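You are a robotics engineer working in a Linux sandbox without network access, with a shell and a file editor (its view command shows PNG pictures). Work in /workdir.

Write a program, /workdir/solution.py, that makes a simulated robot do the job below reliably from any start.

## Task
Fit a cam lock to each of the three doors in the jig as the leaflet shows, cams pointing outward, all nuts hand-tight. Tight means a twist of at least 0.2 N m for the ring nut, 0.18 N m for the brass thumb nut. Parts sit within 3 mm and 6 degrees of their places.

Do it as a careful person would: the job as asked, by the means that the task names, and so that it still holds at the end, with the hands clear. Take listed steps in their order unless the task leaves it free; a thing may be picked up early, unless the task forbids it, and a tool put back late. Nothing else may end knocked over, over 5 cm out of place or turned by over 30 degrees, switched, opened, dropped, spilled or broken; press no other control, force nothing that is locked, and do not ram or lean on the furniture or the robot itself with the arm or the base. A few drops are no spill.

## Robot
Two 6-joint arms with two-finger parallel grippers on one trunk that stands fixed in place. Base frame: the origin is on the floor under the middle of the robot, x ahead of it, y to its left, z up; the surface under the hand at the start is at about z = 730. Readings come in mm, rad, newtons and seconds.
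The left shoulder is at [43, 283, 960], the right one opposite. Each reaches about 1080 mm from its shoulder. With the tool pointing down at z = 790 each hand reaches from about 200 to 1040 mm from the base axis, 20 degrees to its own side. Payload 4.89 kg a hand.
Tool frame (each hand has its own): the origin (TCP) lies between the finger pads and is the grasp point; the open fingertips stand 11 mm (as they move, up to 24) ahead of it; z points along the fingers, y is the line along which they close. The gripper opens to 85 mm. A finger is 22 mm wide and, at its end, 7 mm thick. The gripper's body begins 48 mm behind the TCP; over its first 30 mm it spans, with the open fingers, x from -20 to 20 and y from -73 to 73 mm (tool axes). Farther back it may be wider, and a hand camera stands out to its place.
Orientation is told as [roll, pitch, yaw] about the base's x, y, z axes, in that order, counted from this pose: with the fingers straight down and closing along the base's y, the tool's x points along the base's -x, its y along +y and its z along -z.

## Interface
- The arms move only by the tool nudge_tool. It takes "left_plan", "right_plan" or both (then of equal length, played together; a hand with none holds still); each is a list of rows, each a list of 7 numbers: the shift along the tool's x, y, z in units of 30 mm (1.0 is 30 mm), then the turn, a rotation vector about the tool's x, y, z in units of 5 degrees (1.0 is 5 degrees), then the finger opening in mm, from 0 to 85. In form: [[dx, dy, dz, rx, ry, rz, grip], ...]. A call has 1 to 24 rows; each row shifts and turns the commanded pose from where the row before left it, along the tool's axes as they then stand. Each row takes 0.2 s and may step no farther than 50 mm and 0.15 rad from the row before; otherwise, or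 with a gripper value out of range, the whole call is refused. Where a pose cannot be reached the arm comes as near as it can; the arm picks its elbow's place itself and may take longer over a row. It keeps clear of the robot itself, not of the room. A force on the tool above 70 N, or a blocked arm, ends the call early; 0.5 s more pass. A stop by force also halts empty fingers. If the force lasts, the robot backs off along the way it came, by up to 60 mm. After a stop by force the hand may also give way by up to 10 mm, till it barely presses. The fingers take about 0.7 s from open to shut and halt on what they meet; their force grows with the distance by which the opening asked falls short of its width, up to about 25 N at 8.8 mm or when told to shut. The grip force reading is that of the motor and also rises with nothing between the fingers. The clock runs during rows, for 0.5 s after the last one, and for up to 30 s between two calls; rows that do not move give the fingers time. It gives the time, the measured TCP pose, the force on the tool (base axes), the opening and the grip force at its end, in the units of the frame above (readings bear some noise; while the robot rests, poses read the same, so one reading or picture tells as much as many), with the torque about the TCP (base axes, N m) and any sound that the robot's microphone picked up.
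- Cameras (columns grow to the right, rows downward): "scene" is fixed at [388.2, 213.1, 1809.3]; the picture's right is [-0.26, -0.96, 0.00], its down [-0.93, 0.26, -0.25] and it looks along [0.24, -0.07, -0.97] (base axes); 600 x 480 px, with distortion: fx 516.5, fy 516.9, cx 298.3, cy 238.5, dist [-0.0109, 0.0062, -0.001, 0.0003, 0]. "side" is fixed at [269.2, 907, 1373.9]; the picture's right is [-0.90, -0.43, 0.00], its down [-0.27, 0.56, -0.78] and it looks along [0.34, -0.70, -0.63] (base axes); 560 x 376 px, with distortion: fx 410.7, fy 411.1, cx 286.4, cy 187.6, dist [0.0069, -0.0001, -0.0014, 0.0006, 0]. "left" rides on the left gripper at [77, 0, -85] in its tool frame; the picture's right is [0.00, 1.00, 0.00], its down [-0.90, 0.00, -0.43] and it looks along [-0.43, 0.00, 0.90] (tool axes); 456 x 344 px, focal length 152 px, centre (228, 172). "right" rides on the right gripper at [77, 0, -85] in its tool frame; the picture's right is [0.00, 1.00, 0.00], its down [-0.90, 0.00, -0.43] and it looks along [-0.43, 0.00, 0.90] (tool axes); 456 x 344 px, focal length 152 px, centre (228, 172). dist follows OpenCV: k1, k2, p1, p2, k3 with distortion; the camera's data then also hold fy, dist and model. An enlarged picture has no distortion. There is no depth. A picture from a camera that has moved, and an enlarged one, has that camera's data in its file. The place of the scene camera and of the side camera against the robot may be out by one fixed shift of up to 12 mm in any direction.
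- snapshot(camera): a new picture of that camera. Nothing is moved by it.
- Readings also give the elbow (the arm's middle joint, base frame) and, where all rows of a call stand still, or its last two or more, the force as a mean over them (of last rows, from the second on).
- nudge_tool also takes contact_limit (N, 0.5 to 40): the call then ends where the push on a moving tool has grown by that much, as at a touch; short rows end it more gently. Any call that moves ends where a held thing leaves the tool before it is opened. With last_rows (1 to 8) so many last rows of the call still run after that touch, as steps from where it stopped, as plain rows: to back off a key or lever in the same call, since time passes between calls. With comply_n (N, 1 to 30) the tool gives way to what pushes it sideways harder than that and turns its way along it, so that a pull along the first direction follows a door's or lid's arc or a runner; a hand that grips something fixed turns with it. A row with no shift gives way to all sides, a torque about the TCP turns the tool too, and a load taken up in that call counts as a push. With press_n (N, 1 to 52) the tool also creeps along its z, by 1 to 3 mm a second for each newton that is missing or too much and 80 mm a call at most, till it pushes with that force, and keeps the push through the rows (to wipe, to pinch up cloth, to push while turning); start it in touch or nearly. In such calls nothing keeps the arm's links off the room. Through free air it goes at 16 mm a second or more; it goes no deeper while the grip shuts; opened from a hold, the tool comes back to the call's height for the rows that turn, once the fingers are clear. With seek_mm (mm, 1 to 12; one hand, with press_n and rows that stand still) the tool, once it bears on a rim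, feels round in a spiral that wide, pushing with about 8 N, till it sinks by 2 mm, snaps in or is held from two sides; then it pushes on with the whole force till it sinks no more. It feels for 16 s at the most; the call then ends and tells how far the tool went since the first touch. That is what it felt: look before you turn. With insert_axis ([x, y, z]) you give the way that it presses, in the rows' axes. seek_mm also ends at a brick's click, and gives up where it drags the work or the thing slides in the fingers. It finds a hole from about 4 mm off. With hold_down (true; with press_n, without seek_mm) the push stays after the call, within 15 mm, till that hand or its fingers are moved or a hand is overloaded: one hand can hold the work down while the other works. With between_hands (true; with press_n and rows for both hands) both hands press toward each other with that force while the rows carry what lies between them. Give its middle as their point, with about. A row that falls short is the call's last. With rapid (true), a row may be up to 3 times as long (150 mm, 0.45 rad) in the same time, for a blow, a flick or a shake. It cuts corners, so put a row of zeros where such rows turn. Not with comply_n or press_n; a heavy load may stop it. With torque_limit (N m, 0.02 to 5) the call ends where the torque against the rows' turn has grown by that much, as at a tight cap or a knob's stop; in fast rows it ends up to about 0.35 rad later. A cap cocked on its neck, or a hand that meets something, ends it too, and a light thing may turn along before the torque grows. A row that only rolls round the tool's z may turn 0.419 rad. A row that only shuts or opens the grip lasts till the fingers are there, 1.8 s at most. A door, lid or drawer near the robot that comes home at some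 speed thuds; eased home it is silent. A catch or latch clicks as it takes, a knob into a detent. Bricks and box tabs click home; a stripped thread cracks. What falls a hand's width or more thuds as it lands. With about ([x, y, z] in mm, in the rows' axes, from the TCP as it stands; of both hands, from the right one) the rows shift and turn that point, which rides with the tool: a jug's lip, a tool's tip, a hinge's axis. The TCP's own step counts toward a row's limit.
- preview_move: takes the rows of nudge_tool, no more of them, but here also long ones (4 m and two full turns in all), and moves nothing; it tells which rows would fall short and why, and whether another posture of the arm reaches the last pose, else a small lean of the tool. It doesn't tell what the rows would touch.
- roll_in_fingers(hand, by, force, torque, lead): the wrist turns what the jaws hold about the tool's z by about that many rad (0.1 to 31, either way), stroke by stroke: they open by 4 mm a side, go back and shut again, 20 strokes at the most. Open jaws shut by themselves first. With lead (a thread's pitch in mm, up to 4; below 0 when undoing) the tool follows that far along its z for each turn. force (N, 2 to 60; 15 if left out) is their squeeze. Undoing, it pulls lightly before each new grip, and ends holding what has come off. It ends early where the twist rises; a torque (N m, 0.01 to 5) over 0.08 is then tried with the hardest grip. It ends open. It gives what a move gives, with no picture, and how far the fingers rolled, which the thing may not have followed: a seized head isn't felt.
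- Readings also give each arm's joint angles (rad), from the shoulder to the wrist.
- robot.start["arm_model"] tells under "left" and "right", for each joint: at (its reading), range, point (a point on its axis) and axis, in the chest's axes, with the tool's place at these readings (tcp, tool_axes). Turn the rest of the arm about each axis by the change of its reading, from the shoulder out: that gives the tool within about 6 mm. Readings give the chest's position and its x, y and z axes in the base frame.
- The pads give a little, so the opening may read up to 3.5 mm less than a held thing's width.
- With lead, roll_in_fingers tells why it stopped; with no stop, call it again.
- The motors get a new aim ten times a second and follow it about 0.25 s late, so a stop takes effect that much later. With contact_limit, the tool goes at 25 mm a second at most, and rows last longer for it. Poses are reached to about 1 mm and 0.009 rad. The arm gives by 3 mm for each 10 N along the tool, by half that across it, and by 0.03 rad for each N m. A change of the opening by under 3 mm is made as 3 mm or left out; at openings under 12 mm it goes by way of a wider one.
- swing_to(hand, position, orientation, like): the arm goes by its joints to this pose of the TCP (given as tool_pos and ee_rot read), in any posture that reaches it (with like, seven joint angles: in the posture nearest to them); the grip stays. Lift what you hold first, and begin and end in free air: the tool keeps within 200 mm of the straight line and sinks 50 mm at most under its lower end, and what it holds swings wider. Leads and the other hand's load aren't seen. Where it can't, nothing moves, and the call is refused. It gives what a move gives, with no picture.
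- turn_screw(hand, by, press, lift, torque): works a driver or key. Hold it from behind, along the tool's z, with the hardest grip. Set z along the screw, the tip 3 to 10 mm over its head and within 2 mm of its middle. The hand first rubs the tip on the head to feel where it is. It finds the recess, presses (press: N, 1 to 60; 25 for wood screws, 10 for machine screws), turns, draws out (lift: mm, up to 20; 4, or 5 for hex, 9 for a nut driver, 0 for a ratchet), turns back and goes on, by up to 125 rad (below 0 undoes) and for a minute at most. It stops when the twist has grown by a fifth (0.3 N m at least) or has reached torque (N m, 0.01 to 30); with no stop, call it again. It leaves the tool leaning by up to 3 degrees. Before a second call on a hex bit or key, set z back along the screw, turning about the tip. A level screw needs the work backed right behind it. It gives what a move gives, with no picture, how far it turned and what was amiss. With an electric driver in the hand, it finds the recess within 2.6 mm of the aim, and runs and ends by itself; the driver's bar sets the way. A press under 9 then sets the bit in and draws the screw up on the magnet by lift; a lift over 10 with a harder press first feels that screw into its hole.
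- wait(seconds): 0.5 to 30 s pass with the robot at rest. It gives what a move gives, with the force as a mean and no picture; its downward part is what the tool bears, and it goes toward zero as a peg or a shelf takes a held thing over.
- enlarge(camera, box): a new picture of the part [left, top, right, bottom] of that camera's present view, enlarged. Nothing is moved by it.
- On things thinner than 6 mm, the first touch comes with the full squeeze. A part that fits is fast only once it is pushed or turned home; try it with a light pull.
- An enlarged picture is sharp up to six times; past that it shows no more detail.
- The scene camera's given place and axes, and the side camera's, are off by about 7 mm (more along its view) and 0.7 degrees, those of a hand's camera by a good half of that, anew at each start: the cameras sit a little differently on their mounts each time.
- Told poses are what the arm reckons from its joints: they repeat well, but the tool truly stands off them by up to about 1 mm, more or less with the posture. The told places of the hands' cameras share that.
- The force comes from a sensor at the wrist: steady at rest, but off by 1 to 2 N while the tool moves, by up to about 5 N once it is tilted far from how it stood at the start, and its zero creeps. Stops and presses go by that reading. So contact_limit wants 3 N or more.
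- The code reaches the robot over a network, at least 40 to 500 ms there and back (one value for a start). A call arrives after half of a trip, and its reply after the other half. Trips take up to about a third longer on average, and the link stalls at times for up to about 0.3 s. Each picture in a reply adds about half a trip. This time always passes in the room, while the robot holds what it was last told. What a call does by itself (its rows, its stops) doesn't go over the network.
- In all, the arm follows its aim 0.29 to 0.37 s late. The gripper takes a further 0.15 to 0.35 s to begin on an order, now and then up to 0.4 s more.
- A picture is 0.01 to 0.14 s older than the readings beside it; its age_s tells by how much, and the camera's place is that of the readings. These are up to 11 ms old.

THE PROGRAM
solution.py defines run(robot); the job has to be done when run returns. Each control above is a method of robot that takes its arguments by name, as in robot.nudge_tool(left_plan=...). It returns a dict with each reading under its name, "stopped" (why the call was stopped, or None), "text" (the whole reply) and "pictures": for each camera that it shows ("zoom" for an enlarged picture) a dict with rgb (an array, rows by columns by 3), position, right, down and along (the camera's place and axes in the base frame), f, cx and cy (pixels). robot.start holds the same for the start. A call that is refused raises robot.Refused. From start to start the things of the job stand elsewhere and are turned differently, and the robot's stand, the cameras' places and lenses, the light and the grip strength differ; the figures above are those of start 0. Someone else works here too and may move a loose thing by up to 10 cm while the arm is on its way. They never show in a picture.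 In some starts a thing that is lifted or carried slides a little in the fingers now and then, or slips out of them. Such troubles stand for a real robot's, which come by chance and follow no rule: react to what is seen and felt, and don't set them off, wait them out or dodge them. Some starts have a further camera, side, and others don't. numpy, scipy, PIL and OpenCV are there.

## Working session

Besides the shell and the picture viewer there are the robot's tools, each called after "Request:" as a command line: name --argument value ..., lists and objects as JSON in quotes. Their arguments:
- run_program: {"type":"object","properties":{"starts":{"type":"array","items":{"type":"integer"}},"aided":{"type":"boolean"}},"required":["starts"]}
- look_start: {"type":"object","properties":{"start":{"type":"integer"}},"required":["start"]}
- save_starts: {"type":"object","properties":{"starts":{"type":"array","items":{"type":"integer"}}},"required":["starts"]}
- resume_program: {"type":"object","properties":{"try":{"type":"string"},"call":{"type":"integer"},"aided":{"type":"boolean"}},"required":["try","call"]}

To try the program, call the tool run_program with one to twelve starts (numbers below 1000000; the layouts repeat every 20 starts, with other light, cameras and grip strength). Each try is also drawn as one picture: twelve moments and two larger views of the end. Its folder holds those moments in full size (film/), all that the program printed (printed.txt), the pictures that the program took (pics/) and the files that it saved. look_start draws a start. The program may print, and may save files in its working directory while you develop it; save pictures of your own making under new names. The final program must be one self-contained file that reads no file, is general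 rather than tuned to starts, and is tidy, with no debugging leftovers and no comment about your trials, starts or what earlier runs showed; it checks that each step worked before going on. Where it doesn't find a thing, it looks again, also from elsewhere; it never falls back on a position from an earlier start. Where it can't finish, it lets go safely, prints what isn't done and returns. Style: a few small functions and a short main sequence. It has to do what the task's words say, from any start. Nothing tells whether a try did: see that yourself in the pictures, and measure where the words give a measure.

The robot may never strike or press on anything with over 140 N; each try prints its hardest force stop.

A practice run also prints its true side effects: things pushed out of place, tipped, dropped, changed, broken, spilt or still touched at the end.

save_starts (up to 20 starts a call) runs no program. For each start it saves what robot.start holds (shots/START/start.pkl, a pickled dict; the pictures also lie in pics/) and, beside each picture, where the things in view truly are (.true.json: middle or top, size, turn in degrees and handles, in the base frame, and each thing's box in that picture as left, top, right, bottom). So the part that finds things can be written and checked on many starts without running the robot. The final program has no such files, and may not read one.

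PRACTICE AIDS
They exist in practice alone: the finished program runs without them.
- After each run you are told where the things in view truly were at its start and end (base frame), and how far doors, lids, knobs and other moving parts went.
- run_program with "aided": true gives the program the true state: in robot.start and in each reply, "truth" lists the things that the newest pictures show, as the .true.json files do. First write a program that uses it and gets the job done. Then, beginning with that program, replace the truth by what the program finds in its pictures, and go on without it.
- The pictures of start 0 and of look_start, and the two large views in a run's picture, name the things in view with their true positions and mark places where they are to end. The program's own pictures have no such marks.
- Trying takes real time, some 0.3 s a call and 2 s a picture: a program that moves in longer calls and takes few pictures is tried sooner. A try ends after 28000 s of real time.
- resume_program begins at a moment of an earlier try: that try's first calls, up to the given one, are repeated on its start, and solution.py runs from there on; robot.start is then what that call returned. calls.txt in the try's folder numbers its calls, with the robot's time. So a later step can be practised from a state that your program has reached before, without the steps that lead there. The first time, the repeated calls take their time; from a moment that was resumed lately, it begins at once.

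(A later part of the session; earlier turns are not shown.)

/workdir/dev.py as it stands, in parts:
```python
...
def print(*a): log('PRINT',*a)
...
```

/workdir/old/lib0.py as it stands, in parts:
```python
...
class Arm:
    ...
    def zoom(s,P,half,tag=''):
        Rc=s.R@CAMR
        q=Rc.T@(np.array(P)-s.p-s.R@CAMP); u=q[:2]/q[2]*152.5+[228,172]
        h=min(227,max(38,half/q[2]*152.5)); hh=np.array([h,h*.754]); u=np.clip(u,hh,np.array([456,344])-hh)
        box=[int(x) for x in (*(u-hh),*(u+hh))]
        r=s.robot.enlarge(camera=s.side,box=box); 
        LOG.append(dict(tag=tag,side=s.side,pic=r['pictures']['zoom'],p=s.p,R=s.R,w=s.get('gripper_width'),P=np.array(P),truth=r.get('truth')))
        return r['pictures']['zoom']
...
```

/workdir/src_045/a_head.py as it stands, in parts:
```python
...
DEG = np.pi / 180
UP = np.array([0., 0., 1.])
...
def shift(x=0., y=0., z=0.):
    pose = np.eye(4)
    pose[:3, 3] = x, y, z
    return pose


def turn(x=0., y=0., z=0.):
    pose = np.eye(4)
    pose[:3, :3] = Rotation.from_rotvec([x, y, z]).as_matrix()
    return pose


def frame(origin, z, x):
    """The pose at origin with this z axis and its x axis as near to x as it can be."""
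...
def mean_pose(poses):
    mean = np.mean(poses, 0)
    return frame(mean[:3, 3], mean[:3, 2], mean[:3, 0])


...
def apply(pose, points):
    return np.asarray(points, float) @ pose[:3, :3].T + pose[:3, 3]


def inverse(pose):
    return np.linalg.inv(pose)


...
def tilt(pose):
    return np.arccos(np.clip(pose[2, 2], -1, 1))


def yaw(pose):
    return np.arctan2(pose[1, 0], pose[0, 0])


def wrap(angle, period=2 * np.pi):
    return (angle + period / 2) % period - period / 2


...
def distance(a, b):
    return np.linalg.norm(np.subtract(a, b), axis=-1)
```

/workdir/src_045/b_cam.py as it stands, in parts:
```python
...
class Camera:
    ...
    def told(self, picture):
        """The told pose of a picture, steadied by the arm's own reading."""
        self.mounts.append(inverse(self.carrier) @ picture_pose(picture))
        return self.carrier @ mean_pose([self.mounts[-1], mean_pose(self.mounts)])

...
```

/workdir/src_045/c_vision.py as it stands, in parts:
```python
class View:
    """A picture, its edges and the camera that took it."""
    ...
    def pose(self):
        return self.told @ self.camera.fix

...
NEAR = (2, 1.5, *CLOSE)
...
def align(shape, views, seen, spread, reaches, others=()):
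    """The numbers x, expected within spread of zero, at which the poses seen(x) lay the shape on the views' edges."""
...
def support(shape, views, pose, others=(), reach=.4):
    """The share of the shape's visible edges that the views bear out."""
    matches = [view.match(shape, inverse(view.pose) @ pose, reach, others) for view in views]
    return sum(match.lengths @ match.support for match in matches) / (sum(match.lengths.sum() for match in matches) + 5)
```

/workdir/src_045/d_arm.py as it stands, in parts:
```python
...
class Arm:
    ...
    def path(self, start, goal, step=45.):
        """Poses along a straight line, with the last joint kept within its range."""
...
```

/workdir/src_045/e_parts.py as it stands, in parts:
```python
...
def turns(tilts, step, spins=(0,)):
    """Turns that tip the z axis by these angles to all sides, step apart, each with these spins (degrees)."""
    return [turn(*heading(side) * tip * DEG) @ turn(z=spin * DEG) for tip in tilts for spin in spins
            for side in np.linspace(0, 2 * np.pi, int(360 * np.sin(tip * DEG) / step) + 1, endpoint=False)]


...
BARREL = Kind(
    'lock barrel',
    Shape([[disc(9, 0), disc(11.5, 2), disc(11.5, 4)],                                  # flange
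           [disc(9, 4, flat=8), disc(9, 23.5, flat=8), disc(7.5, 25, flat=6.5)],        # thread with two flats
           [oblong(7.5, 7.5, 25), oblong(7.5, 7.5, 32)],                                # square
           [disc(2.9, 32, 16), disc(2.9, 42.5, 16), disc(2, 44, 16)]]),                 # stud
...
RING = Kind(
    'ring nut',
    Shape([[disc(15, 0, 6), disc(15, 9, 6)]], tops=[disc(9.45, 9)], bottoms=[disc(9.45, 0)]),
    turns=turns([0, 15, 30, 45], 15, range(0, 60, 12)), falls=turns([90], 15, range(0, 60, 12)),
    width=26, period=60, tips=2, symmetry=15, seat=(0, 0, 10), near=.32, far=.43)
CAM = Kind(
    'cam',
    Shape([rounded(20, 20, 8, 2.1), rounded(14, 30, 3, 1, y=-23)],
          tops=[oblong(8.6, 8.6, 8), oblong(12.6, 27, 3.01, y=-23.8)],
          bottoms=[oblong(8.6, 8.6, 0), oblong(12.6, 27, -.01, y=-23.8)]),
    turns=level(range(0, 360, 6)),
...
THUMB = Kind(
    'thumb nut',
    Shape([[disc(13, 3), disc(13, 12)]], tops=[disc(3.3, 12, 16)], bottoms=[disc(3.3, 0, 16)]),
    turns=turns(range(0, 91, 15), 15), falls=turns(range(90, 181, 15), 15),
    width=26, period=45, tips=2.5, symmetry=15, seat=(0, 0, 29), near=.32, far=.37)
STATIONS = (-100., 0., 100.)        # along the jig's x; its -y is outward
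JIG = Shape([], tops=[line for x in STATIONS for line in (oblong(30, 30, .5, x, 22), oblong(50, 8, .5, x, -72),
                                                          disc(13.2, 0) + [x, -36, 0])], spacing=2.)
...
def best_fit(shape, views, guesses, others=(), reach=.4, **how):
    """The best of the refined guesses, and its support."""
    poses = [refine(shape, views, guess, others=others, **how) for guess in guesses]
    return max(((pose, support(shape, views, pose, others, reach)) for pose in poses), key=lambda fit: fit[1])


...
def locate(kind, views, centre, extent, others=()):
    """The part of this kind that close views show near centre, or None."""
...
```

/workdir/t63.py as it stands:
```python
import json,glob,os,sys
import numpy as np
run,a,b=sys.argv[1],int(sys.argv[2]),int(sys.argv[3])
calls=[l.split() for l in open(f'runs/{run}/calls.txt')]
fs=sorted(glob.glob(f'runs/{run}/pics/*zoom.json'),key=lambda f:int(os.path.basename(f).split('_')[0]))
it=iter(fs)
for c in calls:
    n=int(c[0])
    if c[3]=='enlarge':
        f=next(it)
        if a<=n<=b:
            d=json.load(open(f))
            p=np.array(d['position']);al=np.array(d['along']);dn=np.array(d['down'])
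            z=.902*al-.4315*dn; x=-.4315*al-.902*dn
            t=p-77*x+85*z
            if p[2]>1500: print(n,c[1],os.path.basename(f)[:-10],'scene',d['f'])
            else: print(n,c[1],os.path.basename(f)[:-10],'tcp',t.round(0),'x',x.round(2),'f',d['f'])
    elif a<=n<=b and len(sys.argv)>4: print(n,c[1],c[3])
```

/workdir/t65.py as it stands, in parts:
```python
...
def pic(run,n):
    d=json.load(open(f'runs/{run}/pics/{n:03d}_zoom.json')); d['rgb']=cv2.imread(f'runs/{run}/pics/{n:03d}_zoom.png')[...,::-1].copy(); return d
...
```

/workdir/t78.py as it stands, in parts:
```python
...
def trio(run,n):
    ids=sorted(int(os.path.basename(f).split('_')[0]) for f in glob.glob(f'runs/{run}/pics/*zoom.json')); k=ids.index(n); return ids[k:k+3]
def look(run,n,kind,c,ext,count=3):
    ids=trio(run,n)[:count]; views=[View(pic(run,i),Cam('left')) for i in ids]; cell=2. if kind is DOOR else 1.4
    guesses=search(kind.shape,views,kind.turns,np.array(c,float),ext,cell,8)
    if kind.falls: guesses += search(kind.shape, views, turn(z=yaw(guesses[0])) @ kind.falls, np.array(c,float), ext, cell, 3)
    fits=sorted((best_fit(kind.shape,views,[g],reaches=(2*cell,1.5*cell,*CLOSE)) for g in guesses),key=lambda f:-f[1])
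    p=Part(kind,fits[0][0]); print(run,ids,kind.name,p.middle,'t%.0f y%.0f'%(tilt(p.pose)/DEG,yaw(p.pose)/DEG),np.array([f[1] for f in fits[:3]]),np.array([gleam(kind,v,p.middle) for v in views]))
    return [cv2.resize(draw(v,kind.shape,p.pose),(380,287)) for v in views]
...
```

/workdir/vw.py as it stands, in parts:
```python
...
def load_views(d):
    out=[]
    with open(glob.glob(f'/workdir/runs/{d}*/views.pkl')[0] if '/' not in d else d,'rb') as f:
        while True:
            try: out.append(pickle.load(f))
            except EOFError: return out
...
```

```bash
cd /workdir; ls runs/045_start247 runs/045_start247/film; tail -5 runs/045_start247/calls.txt | cut -c1-300; cat t77.py; cat t64.py
```

```text
runs/045_start247:
calls.txt
film
film.png
pics
printed.txt
solution.py

runs/045_start247/film:
00_0s.png
01_50s.png
02_102s.png
03_174s.png
04_282s.png
05_435s.png
06_668s.png
07_827s.png
08_1022s.png
09_1264s.png
10_1562s.png
11_1846s.png
985 1839.3 s nudge_tool
986 1839.4 s enlarge
987 1841.0 s nudge_tool
988 1841.1 s enlarge
989 1846.2 s nudge_tool
# compact list of a plain run: groups of pictures
import subprocess,sys,re
import numpy as np
run,t0,t1=sys.argv[1],float(sys.argv[2]),float(sys.argv[3])
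L=[l.replace('[',' ').replace(']',' ').split() for l in subprocess.run(['python3','t63.py',run,'0','9999'],capture_output=True,text=True).stdout.splitlines()]
G=[]
for l in L:
    n,t=int(l[0]),float(l[1])
    if not t0<=t<=t1: continue
    if G and n-G[-1][-1][0]<=2 and (l[3]=='scene')==(G[-1][-1][3] is None) and (l[3]=='scene' or len(G[-1])<3) and t-G[-1][-1][1]<(9 if l[3]=='scene' else 2.6): G[-1].append((n,t,l[2],None if l[3]=='scene' else [float(x) for x in l[4:7]]))
    else: G.append([(n,t,l[2],None if l[3]=='scene' else [float(x) for x in l[4:7]])])
print(' | '.join('%d/%ds #%s %s'%(g[0][0],g[0][1],g[0][2],'scene x%d'%len(g) if g[0][3] is None else 'x%d %d,%d,%d'%(len(g),*g[len(g)//2][3])) for g in G))
import cv2,numpy as np,sys
run=sys.argv[1]; ids=[int(x) for x in sys.argv[2:]]
ims=[]
for i in ids:
    im=cv2.imread(f'runs/{run}/pics/{i:03d}_zoom.png'); im=cv2.resize(im,(380,287)); cv2.putText(im,str(i),(5,20),0,.7,(0,0,255),2); ims.append(im)
while len(ims)%4: ims.append(ims[0]*0)
cv2.imwrite('tmp/m.png',np.vstack([np.hstack(ims[i:i+4]) for i in range(0,len(ims),4)]))
```

View /workdir/runs/045_start247/film.png

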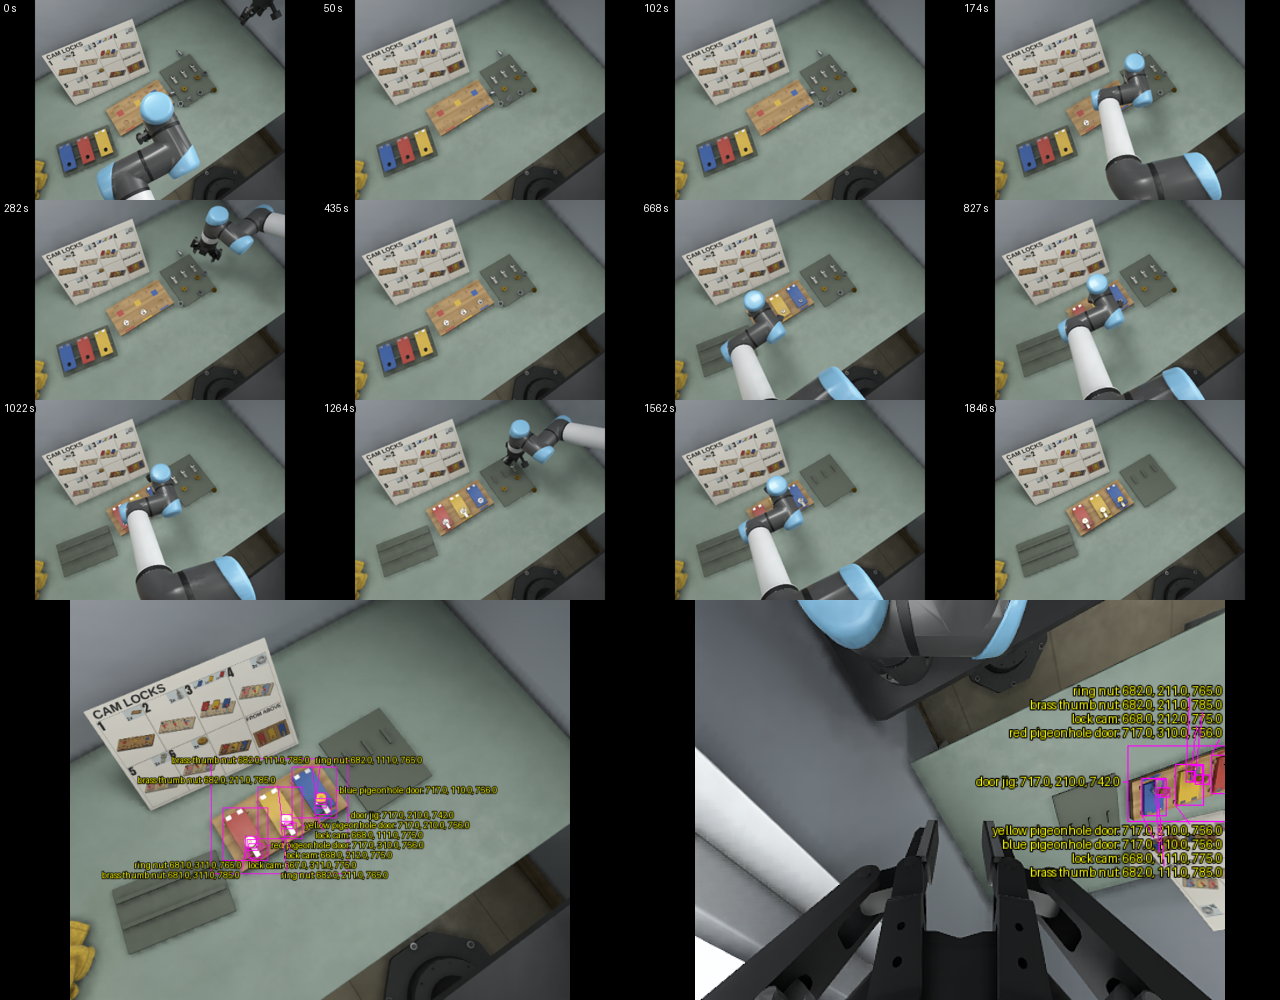

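```bash
cd /workdir; python3 t77.py 045_start247 110 520
```

```text
65/111s #082 x3 609,-17,847 | 71/120s #089 x1 618,-22,804 | 79/134s #098 x3 710,379,864 | 93/158s #115 x3 673,310,859 | 99/165s #122 x3 679,50,843 | 105/174s #129 x1 690,42,803 | 117/201s #143 x3 571,102,839 | 123/210s #150 x1 582,99,797 | 131/224s #159 x3 709,279,864 | 145/248s #174 x3 673,210,858 | 153/257s #183 x3 672,210,859 | 161/267s #192 x3 672,210,858 | 169/283s #201 x3 872,-139,832 | 175/293s #207 x1 867,-139,794 | 187/323s #221 x3 531,-211,825 | 193/331s #228 x1 520,-191,787 | 203/356s #239 x3 531,-201,838 | 209/364s #245 x1 540,-199,795 | 215/375s #252 x3 714,176,862 | 229/399s #267 x3 671,110,857 | 237/408s #275 x3 671,110,858 | 245/416s #284 x3 672,111,858 | 253/425s #292 x3 672,110,858 | 259/434s #299 scene x9 | 269/446s #309 x3 673,114,854 | 275/453s #315 x1 682,111,813 | 280/461s #321 x3 712,42,862 | 294/485s #336 x3 673,111,859 | 300/492s #342 x3 664,531,881 | 306/499s #348 x1 673,535,802 | 310/507s #352 x3 710,242,863
```

```bash
cd /workdir; ls runs/045_start247/pics | sed -n '290,330p' | tr '\n' ' '; python3 t64.py 045_start247 145 147 149 153 155 157 229 231 233 237 239 241 253 255 257 294
```

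```text
388_zoom.png 399_zoom.json 399_zoom.png 401_zoom.json 401_zoom.png 403_zoom.json 403_zoom.png 405_zoom.json 405_zoom.png 407_zoom.json 407_zoom.png 409_zoom.json 409_zoom.png 411_zoom.json 411_zoom.png 418_zoom.json 418_zoom.png 420_zoom.json 420_zoom.png 422_zoom.json 422_zoom.png 432_zoom.json 432_zoom.png 434_zoom.json 434_zoom.png 436_zoom.json 436_zoom.png 439_zoom.json 439_zoom.png 441_zoom.json 441_zoom.png 443_zoom.json 443_zoom.png 445_zoom.json 445_zoom.png 453_zoom.json 453_zoom.png 455_zoom.json 455_zoom.png 457_zoom.json 457_zoom.png [ WARN:0@0.040] global loadsave.cpp:275 findDecoder imread_('runs/045_start247/pics/149_zoom.png'): can't open/read file: check file path/integrity
Traceback (most recent call last):
  File "/workdir/t64.py", line 5, in <module>
    im=cv2.imread(f'runs/{run}/pics/{i:03d}_zoom.png'); im=cv2.resize(im,(380,287)); cv2.putText(im,str(i),(5,20),0,.7,(0,0,255),2); ims.append(im)
                                                           ~~~~~~~~~~^^^^^^^^^^^^^^
cv2.error: OpenCV(4.12.0) /io/opencv/modules/imgproc/src/resize.cpp:4208: error: (-215:Assertion failed) !ssize.empty() in function 'resize'
```

View /workdir/tmp/m.png

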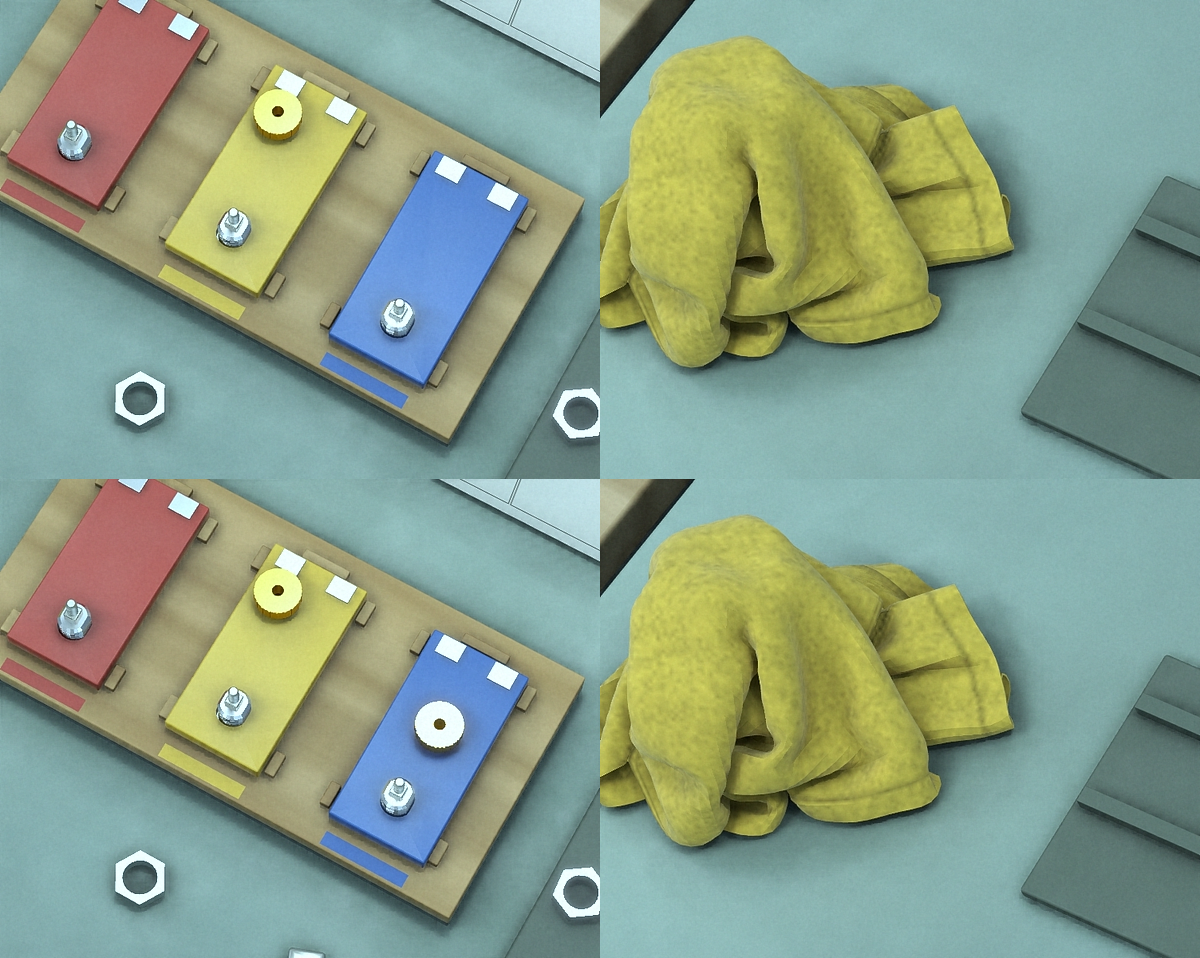

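```bash
cd /workdir; python3 t64.py 045_start247 174 176 178 183 185 187 267 269 271 275 277 279 292 294 296 336; cat t78.py
```

```text
from t65 import *
import os
def trio(run,n):
    ids=sorted(int(os.path.basename(f).split('_')[0]) for f in glob.glob(f'runs/{run}/pics/*zoom.json')); k=ids.index(n); return ids[k:k+3]
def look(run,n,kind,c,ext,count=3):
    ids=trio(run,n)[:count]; views=[View(pic(run,i),Cam('left')) for i in ids]; cell=2. if kind is DOOR else 1.4
    guesses=search(kind.shape,views,kind.turns,np.array(c,float),ext,cell,8)
    if kind.falls: guesses += search(kind.shape, views, turn(z=yaw(guesses[0])) @ kind.falls, np.array(c,float), ext, cell, 3)
    fits=sorted((best_fit(kind.shape,views,[g],reaches=(2*cell,1.5*cell,*CLOSE)) for g in guesses),key=lambda f:-f[1])
    p=Part(kind,fits[0][0]); print(run,ids,kind.name,p.middle,'t%.0f y%.0f'%(tilt(p.pose)/DEG,yaw(p.pose)/DEG),np.array([f[1] for f in fits[:3]]),np.array([gleam(kind,v,p.middle) for v in views]))
    return [cv2.resize(draw(v,kind.shape,p.pose),(380,287)) for v in views]
if __name__=='__main__':
    ims=look('038_start233',710,CAM,(601,112,781),(8,8,12))+look('038_start233',718,CAM,(601,112,781),(8,8,12))[:1]
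    ims+=look('038_start234',767,CAM,(589,122,781),(8,8,12))+look('038_start234',775,CAM,(589,122,781),(8,8,12))[:1]
    ims+=look('038_start230',332,DOOR,(744,306,750),(21,21,16))+look('038_start230',395,DOOR,(744,306,750),(21,21,16))[:1]
    ims+=look('038_start229',292,BARREL,(653,71,768),(8,8,8),2)+look('038_start229',330,BARREL,(653,71,768),(8,8,8),2)
    cv2.imwrite('tmp/m.png',np.vstack([np.hstack(ims[i:i+4]) for i in range(0,16,4)])[...,::-1])[ WARN:0@0.100] global loadsave.cpp:275 findDecoder imread_('runs/045_start247/pics/279_zoom.png'): can't open/read file: check file path/integrity
Traceback (most recent call last):
  File "/workdir/t64.py", line 5, in <module>
    im=cv2.imread(f'runs/{run}/pics/{i:03d}_zoom.png'); im=cv2.resize(im,(380,287)); cv2.putText(im,str(i),(5,20),0,.7,(0,0,255),2); ims.append(im)
                                                           ~~~~~~~~~~^^^^^^^^^^^^^^
cv2.error: OpenCV(4.12.0) /io/opencv/modules/imgproc/src/resize.cpp:4208: error: (-215:Assertion failed) !ssize.empty() in function 'resize'
```

View /workdir/tmp/m.png

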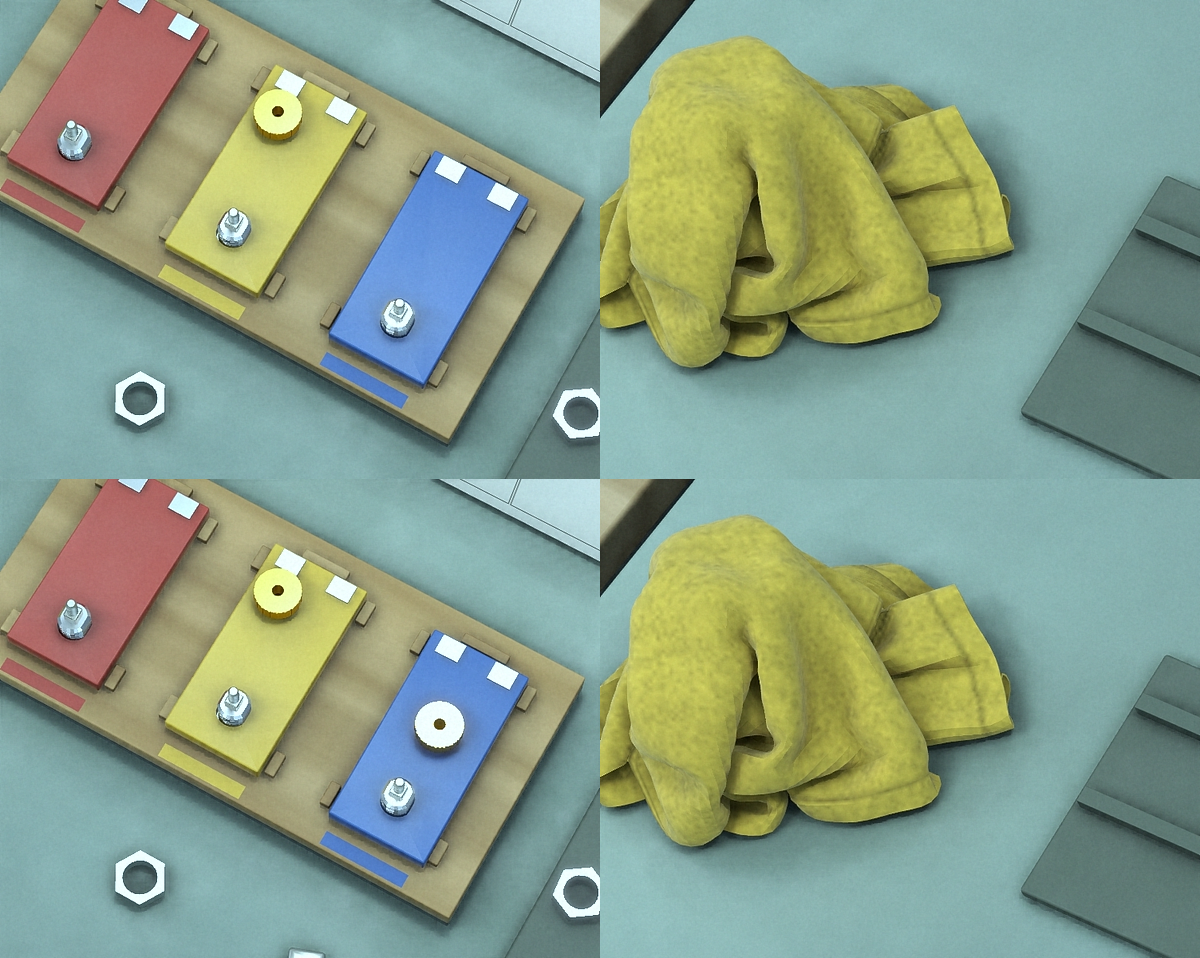

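```bash
cd /workdir; cat > t80.py <<'E'
from t78 import *
ims=[]
for n,c in ((174,(682,211,774)),(183,(682,211,774)),(192,(682,211,774)),(267,(682,111,774)),(275,(682,111,774)),(292,(682,111,774)),(336,(682,111,774))):
    ims+=[cv2.resize(pic('045_start247',i)['rgb'],(380,287)) for i in trio('045_start247',n)[:2]]; look('045_start247',n,BARREL,c,(8,8,12))
ims+=[ims[0]*0]*2
cv2.imwrite('tmp/m.png',np.vstack([np.hstack(ims[i:i+4]) for i in range(0,16,4)])[...,::-1])
E
OMP_NUM_THREADS=1 python3 t80.py
```

```text
045_start247 [174, 176, 178] lock barrel [679.05 208.69 771.78] t0 y91 [0.41 0.2  0.19] [3.06 3.45 3.19]
045_start247 [183, 185, 187] lock barrel [679.23 208.51 770.74] t0 y88 [0.41 0.18 0.17] [3.23 3.49 3.09]
045_start247 [192, 194, 196] lock barrel [679.38 208.83 771.39] t0 y90 [0.4  0.2  0.18] [3.08 3.57 3.24]
045_start247 [267, 269, 271] lock barrel [680.5  111.54 768.45] t2 y93 [0.28 0.18 0.18] [3.02 3.5  3.61]
045_start247 [275, 277, 280] lock barrel [680.77 111.44 767.78] t2 y89 [0.27 0.19 0.18] [3.7  3.63 3.02]
045_start247 [292, 294, 296] lock barrel [680.73 111.37 767.9 ] t2 y90 [0.29 0.19 0.18] [3.67 3.64 3.02]
045_start247 [336, 338, 340] lock barrel [679.56 107.95 771.26] t0 y90 [0.45 0.21 0.21] [3.51 3.54 3.08]
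```

View /workdir/tmp/m.png

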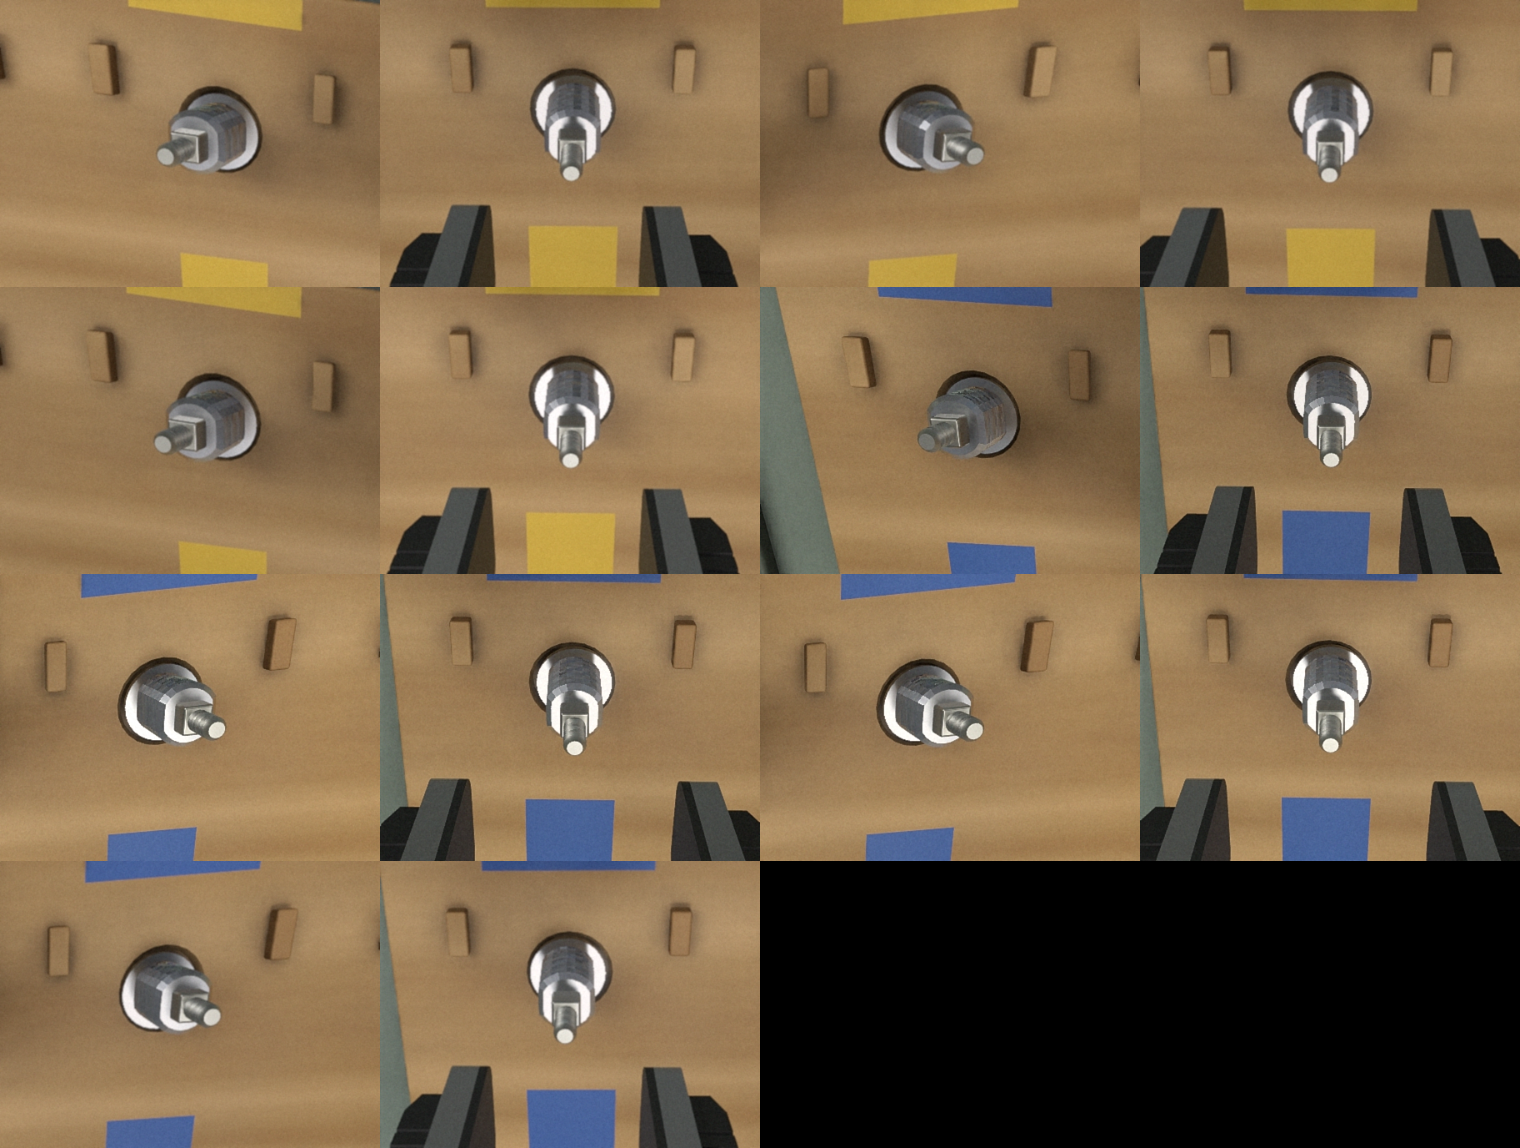

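```bash
cd /workdir; cat t63.py; python3 t77.py 045_start247 0 112; echo; python3 t77.py 045_start243 100 1500; echo; grep -v "nudge_tool$\|enlarge$" runs/045_start243/calls.txt | head -20
```

```text
import json,glob,os,sys
import numpy as np
run,a,b=sys.argv[1],int(sys.argv[2]),int(sys.argv[3])
calls=[l.split() for l in open(f'runs/{run}/calls.txt')]
fs=sorted(glob.glob(f'runs/{run}/pics/*zoom.json'),key=lambda f:int(os.path.basename(f).split('_')[0]))
it=iter(fs)
for c in calls:
    n=int(c[0])
    if c[3]=='enlarge':
        f=next(it)
        if a<=n<=b:
            d=json.load(open(f))
            p=np.array(d['position']);al=np.array(d['along']);dn=np.array(d['down'])
            z=.902*al-.4315*dn; x=-.4315*al-.902*dn
            t=p-77*x+85*z
            if p[2]>1500: print(n,c[1],os.path.basename(f)[:-10],'scene',d['f'])
            else: print(n,c[1],os.path.basename(f)[:-10],'tcp',t.round(0),'x',x.round(2),'f',d['f'])
    elif a<=n<=b and len(sys.argv)>4: print(n,c[1],c[3])
3/7s #004 scene x2 | 6/13s #008 x1 712,106,926 | 8/18s #011 x2 777,54,855 | 12/23s #016 x1 749,50,832 | 14/27s #018 x3 684,184,854 | 20/34s #025 x1 752,77,844 | 22/38s #028 x1 681,167,831 | 24/41s #030 x2 675,34,854 | 30/56s #039 x1 714,307,930 | 32/61s #042 x2 743,231,856 | 36/67s #047 x1 716,239,832 | 38/71s #049 x3 721,389,854 | 44/78s #056 x1 734,262,845 | 46/82s #059 x1 712,375,831 | 48/85s #061 x2 645,261,855 | 52/93s #067 scene x12 | 65/111s #082 x1 684,23,849

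50/100s #064 x1 574,216,854 | 52/106s #067 scene x37 | 90/153s #111 x3 654,-5,846 | 96/164s #118 scene x1 | 98/170s #120 x3 736,-60,848 | 104/179s #127 x1 745,-66,805 | 112/195s #137 x1 658,193,862 | 114/197s #139 x2 631,260,829 | 126/222s #153 x3 621,260,859 | 132/231s #160 x3 653,5,837 | 138/242s #166 x1 661,-15,808 | 149/263s #179 x3 628,171,858 | 156/276s #187 scene x36 | 193/316s #226 x3 647,-6,844 | 199/325s #233 x3 567,-263,834 | 205/333s #239 x3 563,-265,825 | 211/344s #246 x1 576,-263,795 | 224/377s #261 x3 479,-262,825 | 230/388s #267 x1 471,-240,788 | 238/405s #276 x3 622,166,859 | 244/416s #282 scene x36 | 281/458s #321 x3 648,-6,845 | 287/467s #327 x3 483,-244,833 | 293/475s #334 x3 477,-247,824 | 299/486s #340 x1 481,-220,788 | 311/516s #353 x3 470,-241,838 | 317/524s #360 x1 479,-241,796 | 322/535s #365 x2 663,227,862 | 329/545s #372 x3 620,160,858 | 335/556s #379 scene x36 | 372/599s #417 x3 633,175,860 | 378/607s #423 x3 633,175,860 | 384/615s #429 x1 642,173,817 | 392/630s #438 x1 657,229,862 | 394/632s #440 x2 632,160,830 | 406/657s #453 x3 620,161,859 | 412/665s #459 x3 648,3,845 | 418/676s #465 x1 652,-19,805 | 426/699s #474 x3 511,26,839 | 432/708s #480 x1 520,21,797 | 437/720s #485 x1 660,-6,863 | 439/723s #487 x2 631,60,829 | 451/748s #500 x3 620,61,858 | 457/757s #506 x3 642,491,881 | 463/765s #512 x1 652,494,801 | 471/780s #521 x1 657,330,863 | 473/782s #523 x1 658,192,862 | 475/785s #525 x1 667,260,819 | 485/807s #535 x3 656,261,889 | 491/814s #542 x3 629,405,881 | 497/823s #548 x1 640,407,803 | 505/838s #556 x1 658,229,863 | 507/841s #558 x2 667,160,818 | 516/861s #568 x3 656,161,888 | 522/869s #574 x3 655,576,881 | 528/878s #580 x1 665,582,803 | 535/894s #587 x3 657,66,888 | 541/905s #594 scene x6 | 548/917s #601 x3 647,450,881 | 554/925s #607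 x1 657,453,803 | 562/940s #615 x1 660,129,864 | 564/943s #617 x1 660,-7,862 | 569/952s #622 x3 656,61,889 | 575/963s #629 scene x5 | 581/975s #635 x3 645,75,900 | 587/984s #641 x1 672,78,819 | 594/998s #648 x1 659,128,863 | 596/1000s #650 x2 667,61,819 | 605/1020s #660 x3 656,61,889 | 611/1028s #666 x3 605,-63,824 | 617/1037s #672 x1 614,-68,800 | 623/1051s #678 x3 600,328,850 | 674/1187s #732 x2 631,260,785 | 684/1201s #742 x1 631,261,784 | 688/1207s #746 x3 623,255,847 | 694/1216s #752 x3 607,-124,824 | 700/1225s #758 x1 616,-130,799 | 711/1245s #770 x3 621,165,846 | 717/1256s #776 scene x5 | 723/1267s #782 x3 607,-135,824 | 729/1275s #788 x1 615,-130,799 | 739/1294s #798 x3 622,153,847 | 745/1306s #804 scene x5 | 751/1317s #811 x3 611,-116,824 | 757/1325s #817 x1 620,-111,799 | 765/1341s #825 x3 572,206,850 | 816/1490s #878 x2 629,162,785
```

```bash
cd /workdir; cat > t81.py <<'E'
from t78 import *
def ids_of(run): return sorted(int(os.path.basename(f).split('_')[0]) for f in glob.glob(f'runs/{run}/pics/*zoom.json'))
def calib(run,lo,hi,J):
    cam=Cam('h'); views=[View(pic(run,i),cam) for i in ids_of(run) if lo<=i<=hi]
    def poses(x): return shift(*x[:3]) @ turn(*x[3:6]), J @ shift(*x[6:9]) @ turn(z=x[9])
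    def seen(x):
        fix,jig=poses(x); return [inverse(v.told@fix)@jig for v in views]
    x=align(JIG,views,seen,(5,5,5,.01,.01,.01,9,9,9,.03),(12,10,8,7,6,5,4,3,*NEAR)); cam.fix,jig=poses(x)
    print(len(views),x.round(3),jig[:3,3],support(JIG,views,jig)); return cam,jig
if __name__=='__main__':
    run='045_start247'; J=shift(717,210,750)@turn(z=-90*DEG)
    (R_,j1),(L_,j2)=calib(run,8,33,J),calib(run,39,64,J); jig=mean_pose([j1,j2])
    for n,st,cam in ((115,0,L_),(174,1,L_),(183,1,L_),(192,1,L_),(267,2,R_),(275,2,R_),(284,2,R_),(292,2,R_),(309,2,L_),(336,2,L_)):
        seat=jig@shift(STATIONS[st],-36,-4); views=[View(pic(run,i),cam) for i in trio(run,n)]
        p=locate(BARREL,views,apply(seat,BARREL.shape.middle)+6*UP,(8,8,12))
        q,b=best_fit(BARREL.shape,views,[seat])
        f=lambda T:'%s t%.1f y%.1f'%((inverse(seat)@T)[:3,3].round(1),tilt(inverse(seat)@T)/DEG,wrap(yaw(inverse(seat)@T)/DEG,180))
        print(n,p and f(p.pose),p and round(support(BARREL.shape,views,p.pose),2),'| from seat',f(q),round(b,2))
E
OMP_NUM_THREADS=1 python3 t81.py
```

```text
11 [-0.54  0.18  1.27 -0.    0.   -0.01 -0.45  0.48 -0.35 -0.  ] [717.48 210.45 749.65] 0.689184917096021
11 [ 2.65  1.3   3.23  0.   -0.   -0.01 -0.13  0.44  0.25 -0.  ] [717.44 210.13 750.25] 0.6370626679821761
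115 [ 0.7 -0.2  0.8] t0.2 y0.4 0.46 | from seat [ 0.7 -0.2  0.8] t0.2 y0.4 0.46
174 [-0.1 -2.   1. ] t4.6 y0.0 0.31 | from seat [-0.   0.3  0.9] t0.1 y-0.6 0.5
183 [-0.1  0.4  0.6] t0.1 y-0.9 0.49 | from seat [-0.1  0.4  0.6] t0.1 y-0.9 0.49
192 [-0.3  0.5  0.9] t0.1 y-0.3 0.51 | from seat [-0.3  0.5  0.9] t0.1 y-0.3 0.51
267 [-0.9 -1.7 -0.1] t4.3 y1.3 0.31 | from seat [-0.8  0.3 -0.1] t0.1 y1.2 0.51
275 [-0.8 -1.9 -0.2] t4.6 y0.3 0.31 | from seat [-0.8  0.2 -0.1] t0.1 y0.6 0.51
284 [-0.9  0.2  0.1] t0.2 y0.7 0.51 | from seat [-0.9  0.2  0.1] t0.2 y0.7 0.51
292 [-0.8 -1.8 -0.1] t4.2 y0.9 0.32 | from seat [-0.8  0.3 -0. ] t0.1 y0.8 0.52
309 [-0.4  0.3  0.7] t0.0 y0.9 0.51 | from seat [-0.4  0.3  0.7] t0.0 y0.9 0.51
336 [0.6 0.6 0.5] t0.1 y0.9 0.5 | from seat [0.6 0.6 0.5] t0.1 y0.9 0.5
```

```bash
cd /workdir; cat > t82.py <<'E'
from t81 import *
import sys
NAMES={'lock barrel':BARREL,'ring nut':RING,'lock cam':CAM,'brass thumb nut':THUMB}
def variants(kind,views,p):
    out={}
    def best(g,**k): return best_fit(kind.shape,views,g,**k)
    out['near']=best([p.pose])
    up=frame(p.middle,UP,p.pose[:3,0])@shift(*-kind.shape.middle)
    out['up']=best([up]) if tilt(p.pose)<12*DEG else (p.pose,0)
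    piv=shift(*kind.shape.middle)
    out['rock']=best([p.pose@piv@t@inverse(piv) for t in turns([5],8)])
    return out
rows=[]
for d in sys.argv[1:]:
    E=load_views(f'runs/{d}/views.pkl'); i=0
    while i<len(E)-2:
        g=E[i:i+3]
        if all(e['by']=='close_views' and np.allclose(e['point'],g[0]['point']) for e in g) and g[-1]['truth']:
            i+=3; T=[t for t in g[-1]['truth'] if t['name'] in NAMES and distance(t['centre'],g[0]['point'])<12]
            if not T: continue
            t=min(T,key=lambda t:distance(t['centre'],g[0]['point'])); kind=NAMES[t['name']]
            if kind is not BARREL and t['centre'][2]>760: continue
            views=[mk(e) for e in g]; p=locate(kind,views,g[0]['point'],(21,21,16))
            if not p: print(d,g[0]['call'],kind.name,'NONE',t['centre'],t['tilt']); continue
            s=support(kind.shape,views,p.pose); V=variants(kind,views,p); rows.append(kind.name)
            if max(v[1] for v in V.values())>s+.03: print(d,g[0]['call'],kind.name,'true t',t['tilt'],'found t%.1f s%.2f'%(tilt(p.pose)/DEG,s),{k:'t%.1f s%.2f'%(tilt(v[0])/DEG,v[1]) for k,v in V.items()},flush=True)
        else: i+=1
print(collections.Counter(rows))
E
(OMP_NUM_THREADS=1 timeout 560 python3 t82.py 031_start140 031_start141 031_start143 031_start156 031_start157 031_start158 > tmp/a.txt 2>&1 &
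OMP_NUM_THREADS=1 timeout 560 python3 t82.py 031_start159 031_start162 031_start164 031_start165 031_start167 031_start168 > tmp/b.txt 2>&1; wait); cat tmp/a.txt tmp/b.txt
```

```text
Counter({'lock barrel': 78, 'ring nut': 23, 'thumb nut': 21, 'cam': 18})
031_start167 92 lock barrel true t 0 found t5.7 s0.34 {'near': 't6.4 s0.34', 'up': 't0.2 s0.54', 'rock': 't0.2 s0.54'}
Counter({'lock barrel': 70, 'cam': 29, 'thumb nut': 24, 'ring nut': 22})
```

```bash
cd /workdir; python3 t77.py 045_start242 95 420; echo; python3 t77.py 045_start245 95 420; echo; python3 t77.py 045_start236 95 2742
```

```text
55/95s #070 scene x34 | 90/130s #110 x2 734,450,858 | 94/134s #114 x1 798,390,858 | 97/144s #118 x3 594,-219,835 | 103/152s #125 scene x1 | 105/158s #127 x3 752,-32,861 | 111/168s #134 x1 760,-37,804 | 119/181s #144 x3 660,378,862 | 133/205s #160 x3 622,310,858 | 139/214s #167 x3 758,-91,847 | 145/223s #173 x1 758,-82,804 | 153/236s #182 x3 661,278,863 | 184/290s #217 x3 622,209,858 | 190/298s #224 scene x36 | 227/329s #262 x3 715,535,858 | 233/335s #269 x3 721,486,858 | 240/348s #276 x3 594,-218,836 | 246/358s #283 x3 642,205,854 | 253/370s #291 x1 633,211,812 | 258/379s #296 x2 613,281,862 | 262/383s #300 x1 633,210,829 | 272/405s #311 x3 630,220,858 | 278/414s #318 x3 592,-222,824

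58/97s #072 scene x4 | 63/107s #079 x3 718,48,847 | 69/117s #086 x1 726,46,797 | 78/134s #097 x3 792,175,862 | 92/158s #114 x3 731,124,858 | 98/165s #120 x3 755,-92,846 | 104/174s #127 x1 754,-83,803 | 112/190s #137 x3 565,164,862 | 126/214s #152 x3 632,123,858 | 133/226s #160 x3 753,-170,846 | 141/236s #169 x3 524,125,857 | 147/245s #176 scene x8 | 156/257s #185 x3 730,-131,845 | 162/265s #192 x1 739,-129,804 | 170/278s #201 x3 463,159,861 | 184/302s #216 x3 532,121,859 | 192/317s #225 x3 634,620,881 | 198/323s #232 x1 642,627,801 | 204/336s #238 x3 795,172,862 | 218/360s #254 x3 731,160,888 | 224/367s #260 x3 615,448,880 | 230/374s #266 x1 624,450,802 | 238/389s #275 x3 695,171,863 | 249/408s #287 x3 631,159,887 | 255/416s #293 x2 624,535,880

48/95s #062 x2 394,110,854 | 52/103s #067 scene x12 | 65/125s #083 x3 699,-63,861 | 71/135s #090 x1 708,-68,805 | 79/151s #099 x3 661,298,862 | 93/178s #116 x3 634,221,858 | 99/189s #123 x3 603,12,833 | 105/199s #130 x1 616,33,788 | 117/228s #145 x3 691,83,839 | 123/237s #151 x1 701,80,795 | 132/256s #162 x3 470,180,863 | 142/273s #173 x3 545,170,858 | 148/284s #180 scene x9 | 158/297s #190 x3 471,-265,847 | 164/308s #197 x1 480,-262,795 | 173/332s #207 x3 458,-262,825 | 179/342s #214 x1 454,-239,788 | 187/364s #223 x3 431,-261,836 | 193/373s #229 x1 441,-260,796 | 201/391s #238 x3 580,244,863 | 210/405s #248 x3 546,171,859 | 217/419s #255 scene x26 | 244/449s #284 x3 468,259,861 | 250/459s #290 x1 480,260,796 | 261/478s #302 x3 538,189,858 | 267/490s #308 scene x28 | 296/521s #338 x1 407,325,833 | 298/524s #340 x1 390,169,833 | 300/530s #343 x1 372,252,795 | 308/550s #351 x3 401,224,826 | 315/563s #359 x1 424,198,786 | 326/594s #371 x3 390,221,838 | 332/603s #377 x1 401,219,797 | 341/622s #386 x3 573,248,862 | 355/648s #401 x3 549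,171,858 | 361/659s #407 x3 473,308,843 | 369/670s #416 x3 448,134,858 | 375/681s #422 scene x36 | 412/725s #460 x3 618,445,852 | 418/733s #467 x3 607,367,867 | 424/741s #473 x3 615,425,841 | 430/748s #479 x3 480,313,833 | 436/756s #485 x3 482,314,824 | 442/766s #491 x1 493,313,795 | 455/797s #505 x3 480,262,825 | 461/807s #511 x1 470,238,787 | 473/835s #524 x3 450,262,838 | 479/845s #530 x1 461,261,797 | 484/854s #535 x3 409,75,862 | 498/880s #550 x3 452,139,858 | 504/889s #556 x3 575,480,879 | 510/897s #562 x1 584,483,802 | 514/906s #567 x3 588,171,863 | 528/932s #581 x3 643,208,888 | 534/941s #587 x3 565,395,880 | 540/948s #593 x1 574,396,802 | 548/963s #602 x3 500,121,862 | 562/989s #616 x3 557,158,889 | 568/997s #622 x3 583,566,880 | 574/1005s #629 x1 592,571,802 | 578/1015s #633 x1 531,141,864 | 580/1018s #635 x2 475,99,818 | 592/1041s #647 x3 470,108,888 | 598/1049s #653 x3 570,-62,820 | 604/1057s #660 x1 578,-67,800 | 612/1073s #668 x3 600,298,851 | 663/1209s #721 x3 631,231,786 | 669/1215s #727 x2 631,231,786 | 682/1231s #740 x1 631,231,784 | 686/1237s #745 x3 622,225,847 | 692/1246s #751 x3 570,-123,821 | 698/1254s #757 x1 578,-130,800 | 706/1269s #765 x3 531,253,849 | 757/1401s #818 x2 543,181,786 | 767/1413s #828 x1 543,181,784 | 771/1419s #832 x3 534,176,846 | 777/1427s #838 x3 540,-176,821 | 783/1435s #844 x1 548,-182,799 | 791/1451s #853 x1 520,90,849 | 793/1454s #855 x2 457,131,823 | 842/1584s #905 x2 457,131,786 | 853/1598s #916 x1 457,131,784 | 857/1604s #920 x3 448,125,846 | 863/1612s #926 x3 640,-64,830 | 869/1620s #933 x1 660,-69,805 | 874/1631s #938 x3 703,234,850 | 887/1652s #951 x3 617,250,867 | 893/1661s #957 x3 640,-125,831 | 899/1669s #963 x1 660,-130,804 | 910/1688s #974 x3 526,192,867 | 916/1698s #980 scene x4 | 921/1706s #986 x3 639,-194,831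 | 927/1713s #992 x1 659,-191,804 | 935/1729s #1000 x3 617,178,851 | 948/1752s #1013 x3 531,201,867 | 954/1761s #1019 x3 617,-100,832 | 960/1769s #1025 x1 640,-98,799 | 971/1788s #1036 x3 441,145,867 | 977/1799s #1043 scene x4 | 982/1807s #1048 x3 592,-46,834 | 988/1816s #1054 x1 614,-46,799 | 996/1831s #1062 x3 416,68,850 | 1009/1852s #1075 x3 444,152,867 | 1015/1862s #1081 x3 516,-133,822 | 1021/1870s #1087 x1 522,-130,798 | 1030/1889s #1097 x2 570,275,851 | 1034/1896s #1101 x1 631,231,825 | 1093/2050s #1161 x3 628,241,866 | 1099/2060s #1167 x3 509,-61,822 | 1105/2068s #1173 x1 517,-56,798 | 1109/2077s #1177 x3 609,214,851 | 1168/2229s #1238 x3 541,171,865 | 1174/2238s #1244 x3 728,-213,823 | 1180/2246s #1250 x1 761,-212,790 | 1191/2265s #1261 x3 450,123,866 | 1197/2276s #1267 scene x4 | 1202/2283s #1272 x3 744,-207,821 | 1208/2292s #1278 x1 727,-223,783 | 1221/2324s #1291 x3 507,-286,819 | 1227/2335s #1298 x1 465,-258,783 | 1240/2365s #1311 x3 467,-286,818 | 1248/2378s #1319 x3 456,119,866 | 1254/2389s #1325 scene x12 | 1267/2400s #1338 x3 440,-287,821 | 1273/2411s #1344 x1 425,-258,783 | 1284/2432s #1355 x3 448,134,867 | 1290/2442s #1361 scene x12 | 1303/2453s #1375 x3 439,-286,821 | 1309/2464s #1381 x1 425,-258,783 | 1318/2489s #1390 x1 514,-309,819 | 1320/2491s #1392 x2 406,-203,819 | 1324/2501s #1396 x1 402,-252,783 | 1333/2526s #1405 x3 405,-281,820 | 1339/2534s #1411 x1 442,-281,790 | 1346/2550s #1418 x3 523,164,850 | 1409/2706s #1482 x3 450,123,865 | 1415/2716s #1488 x3 621,252,865 | 1421/2726s #1495 x3 529,186,863 | 1427/2732s #1501 x3 443,136,863
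```

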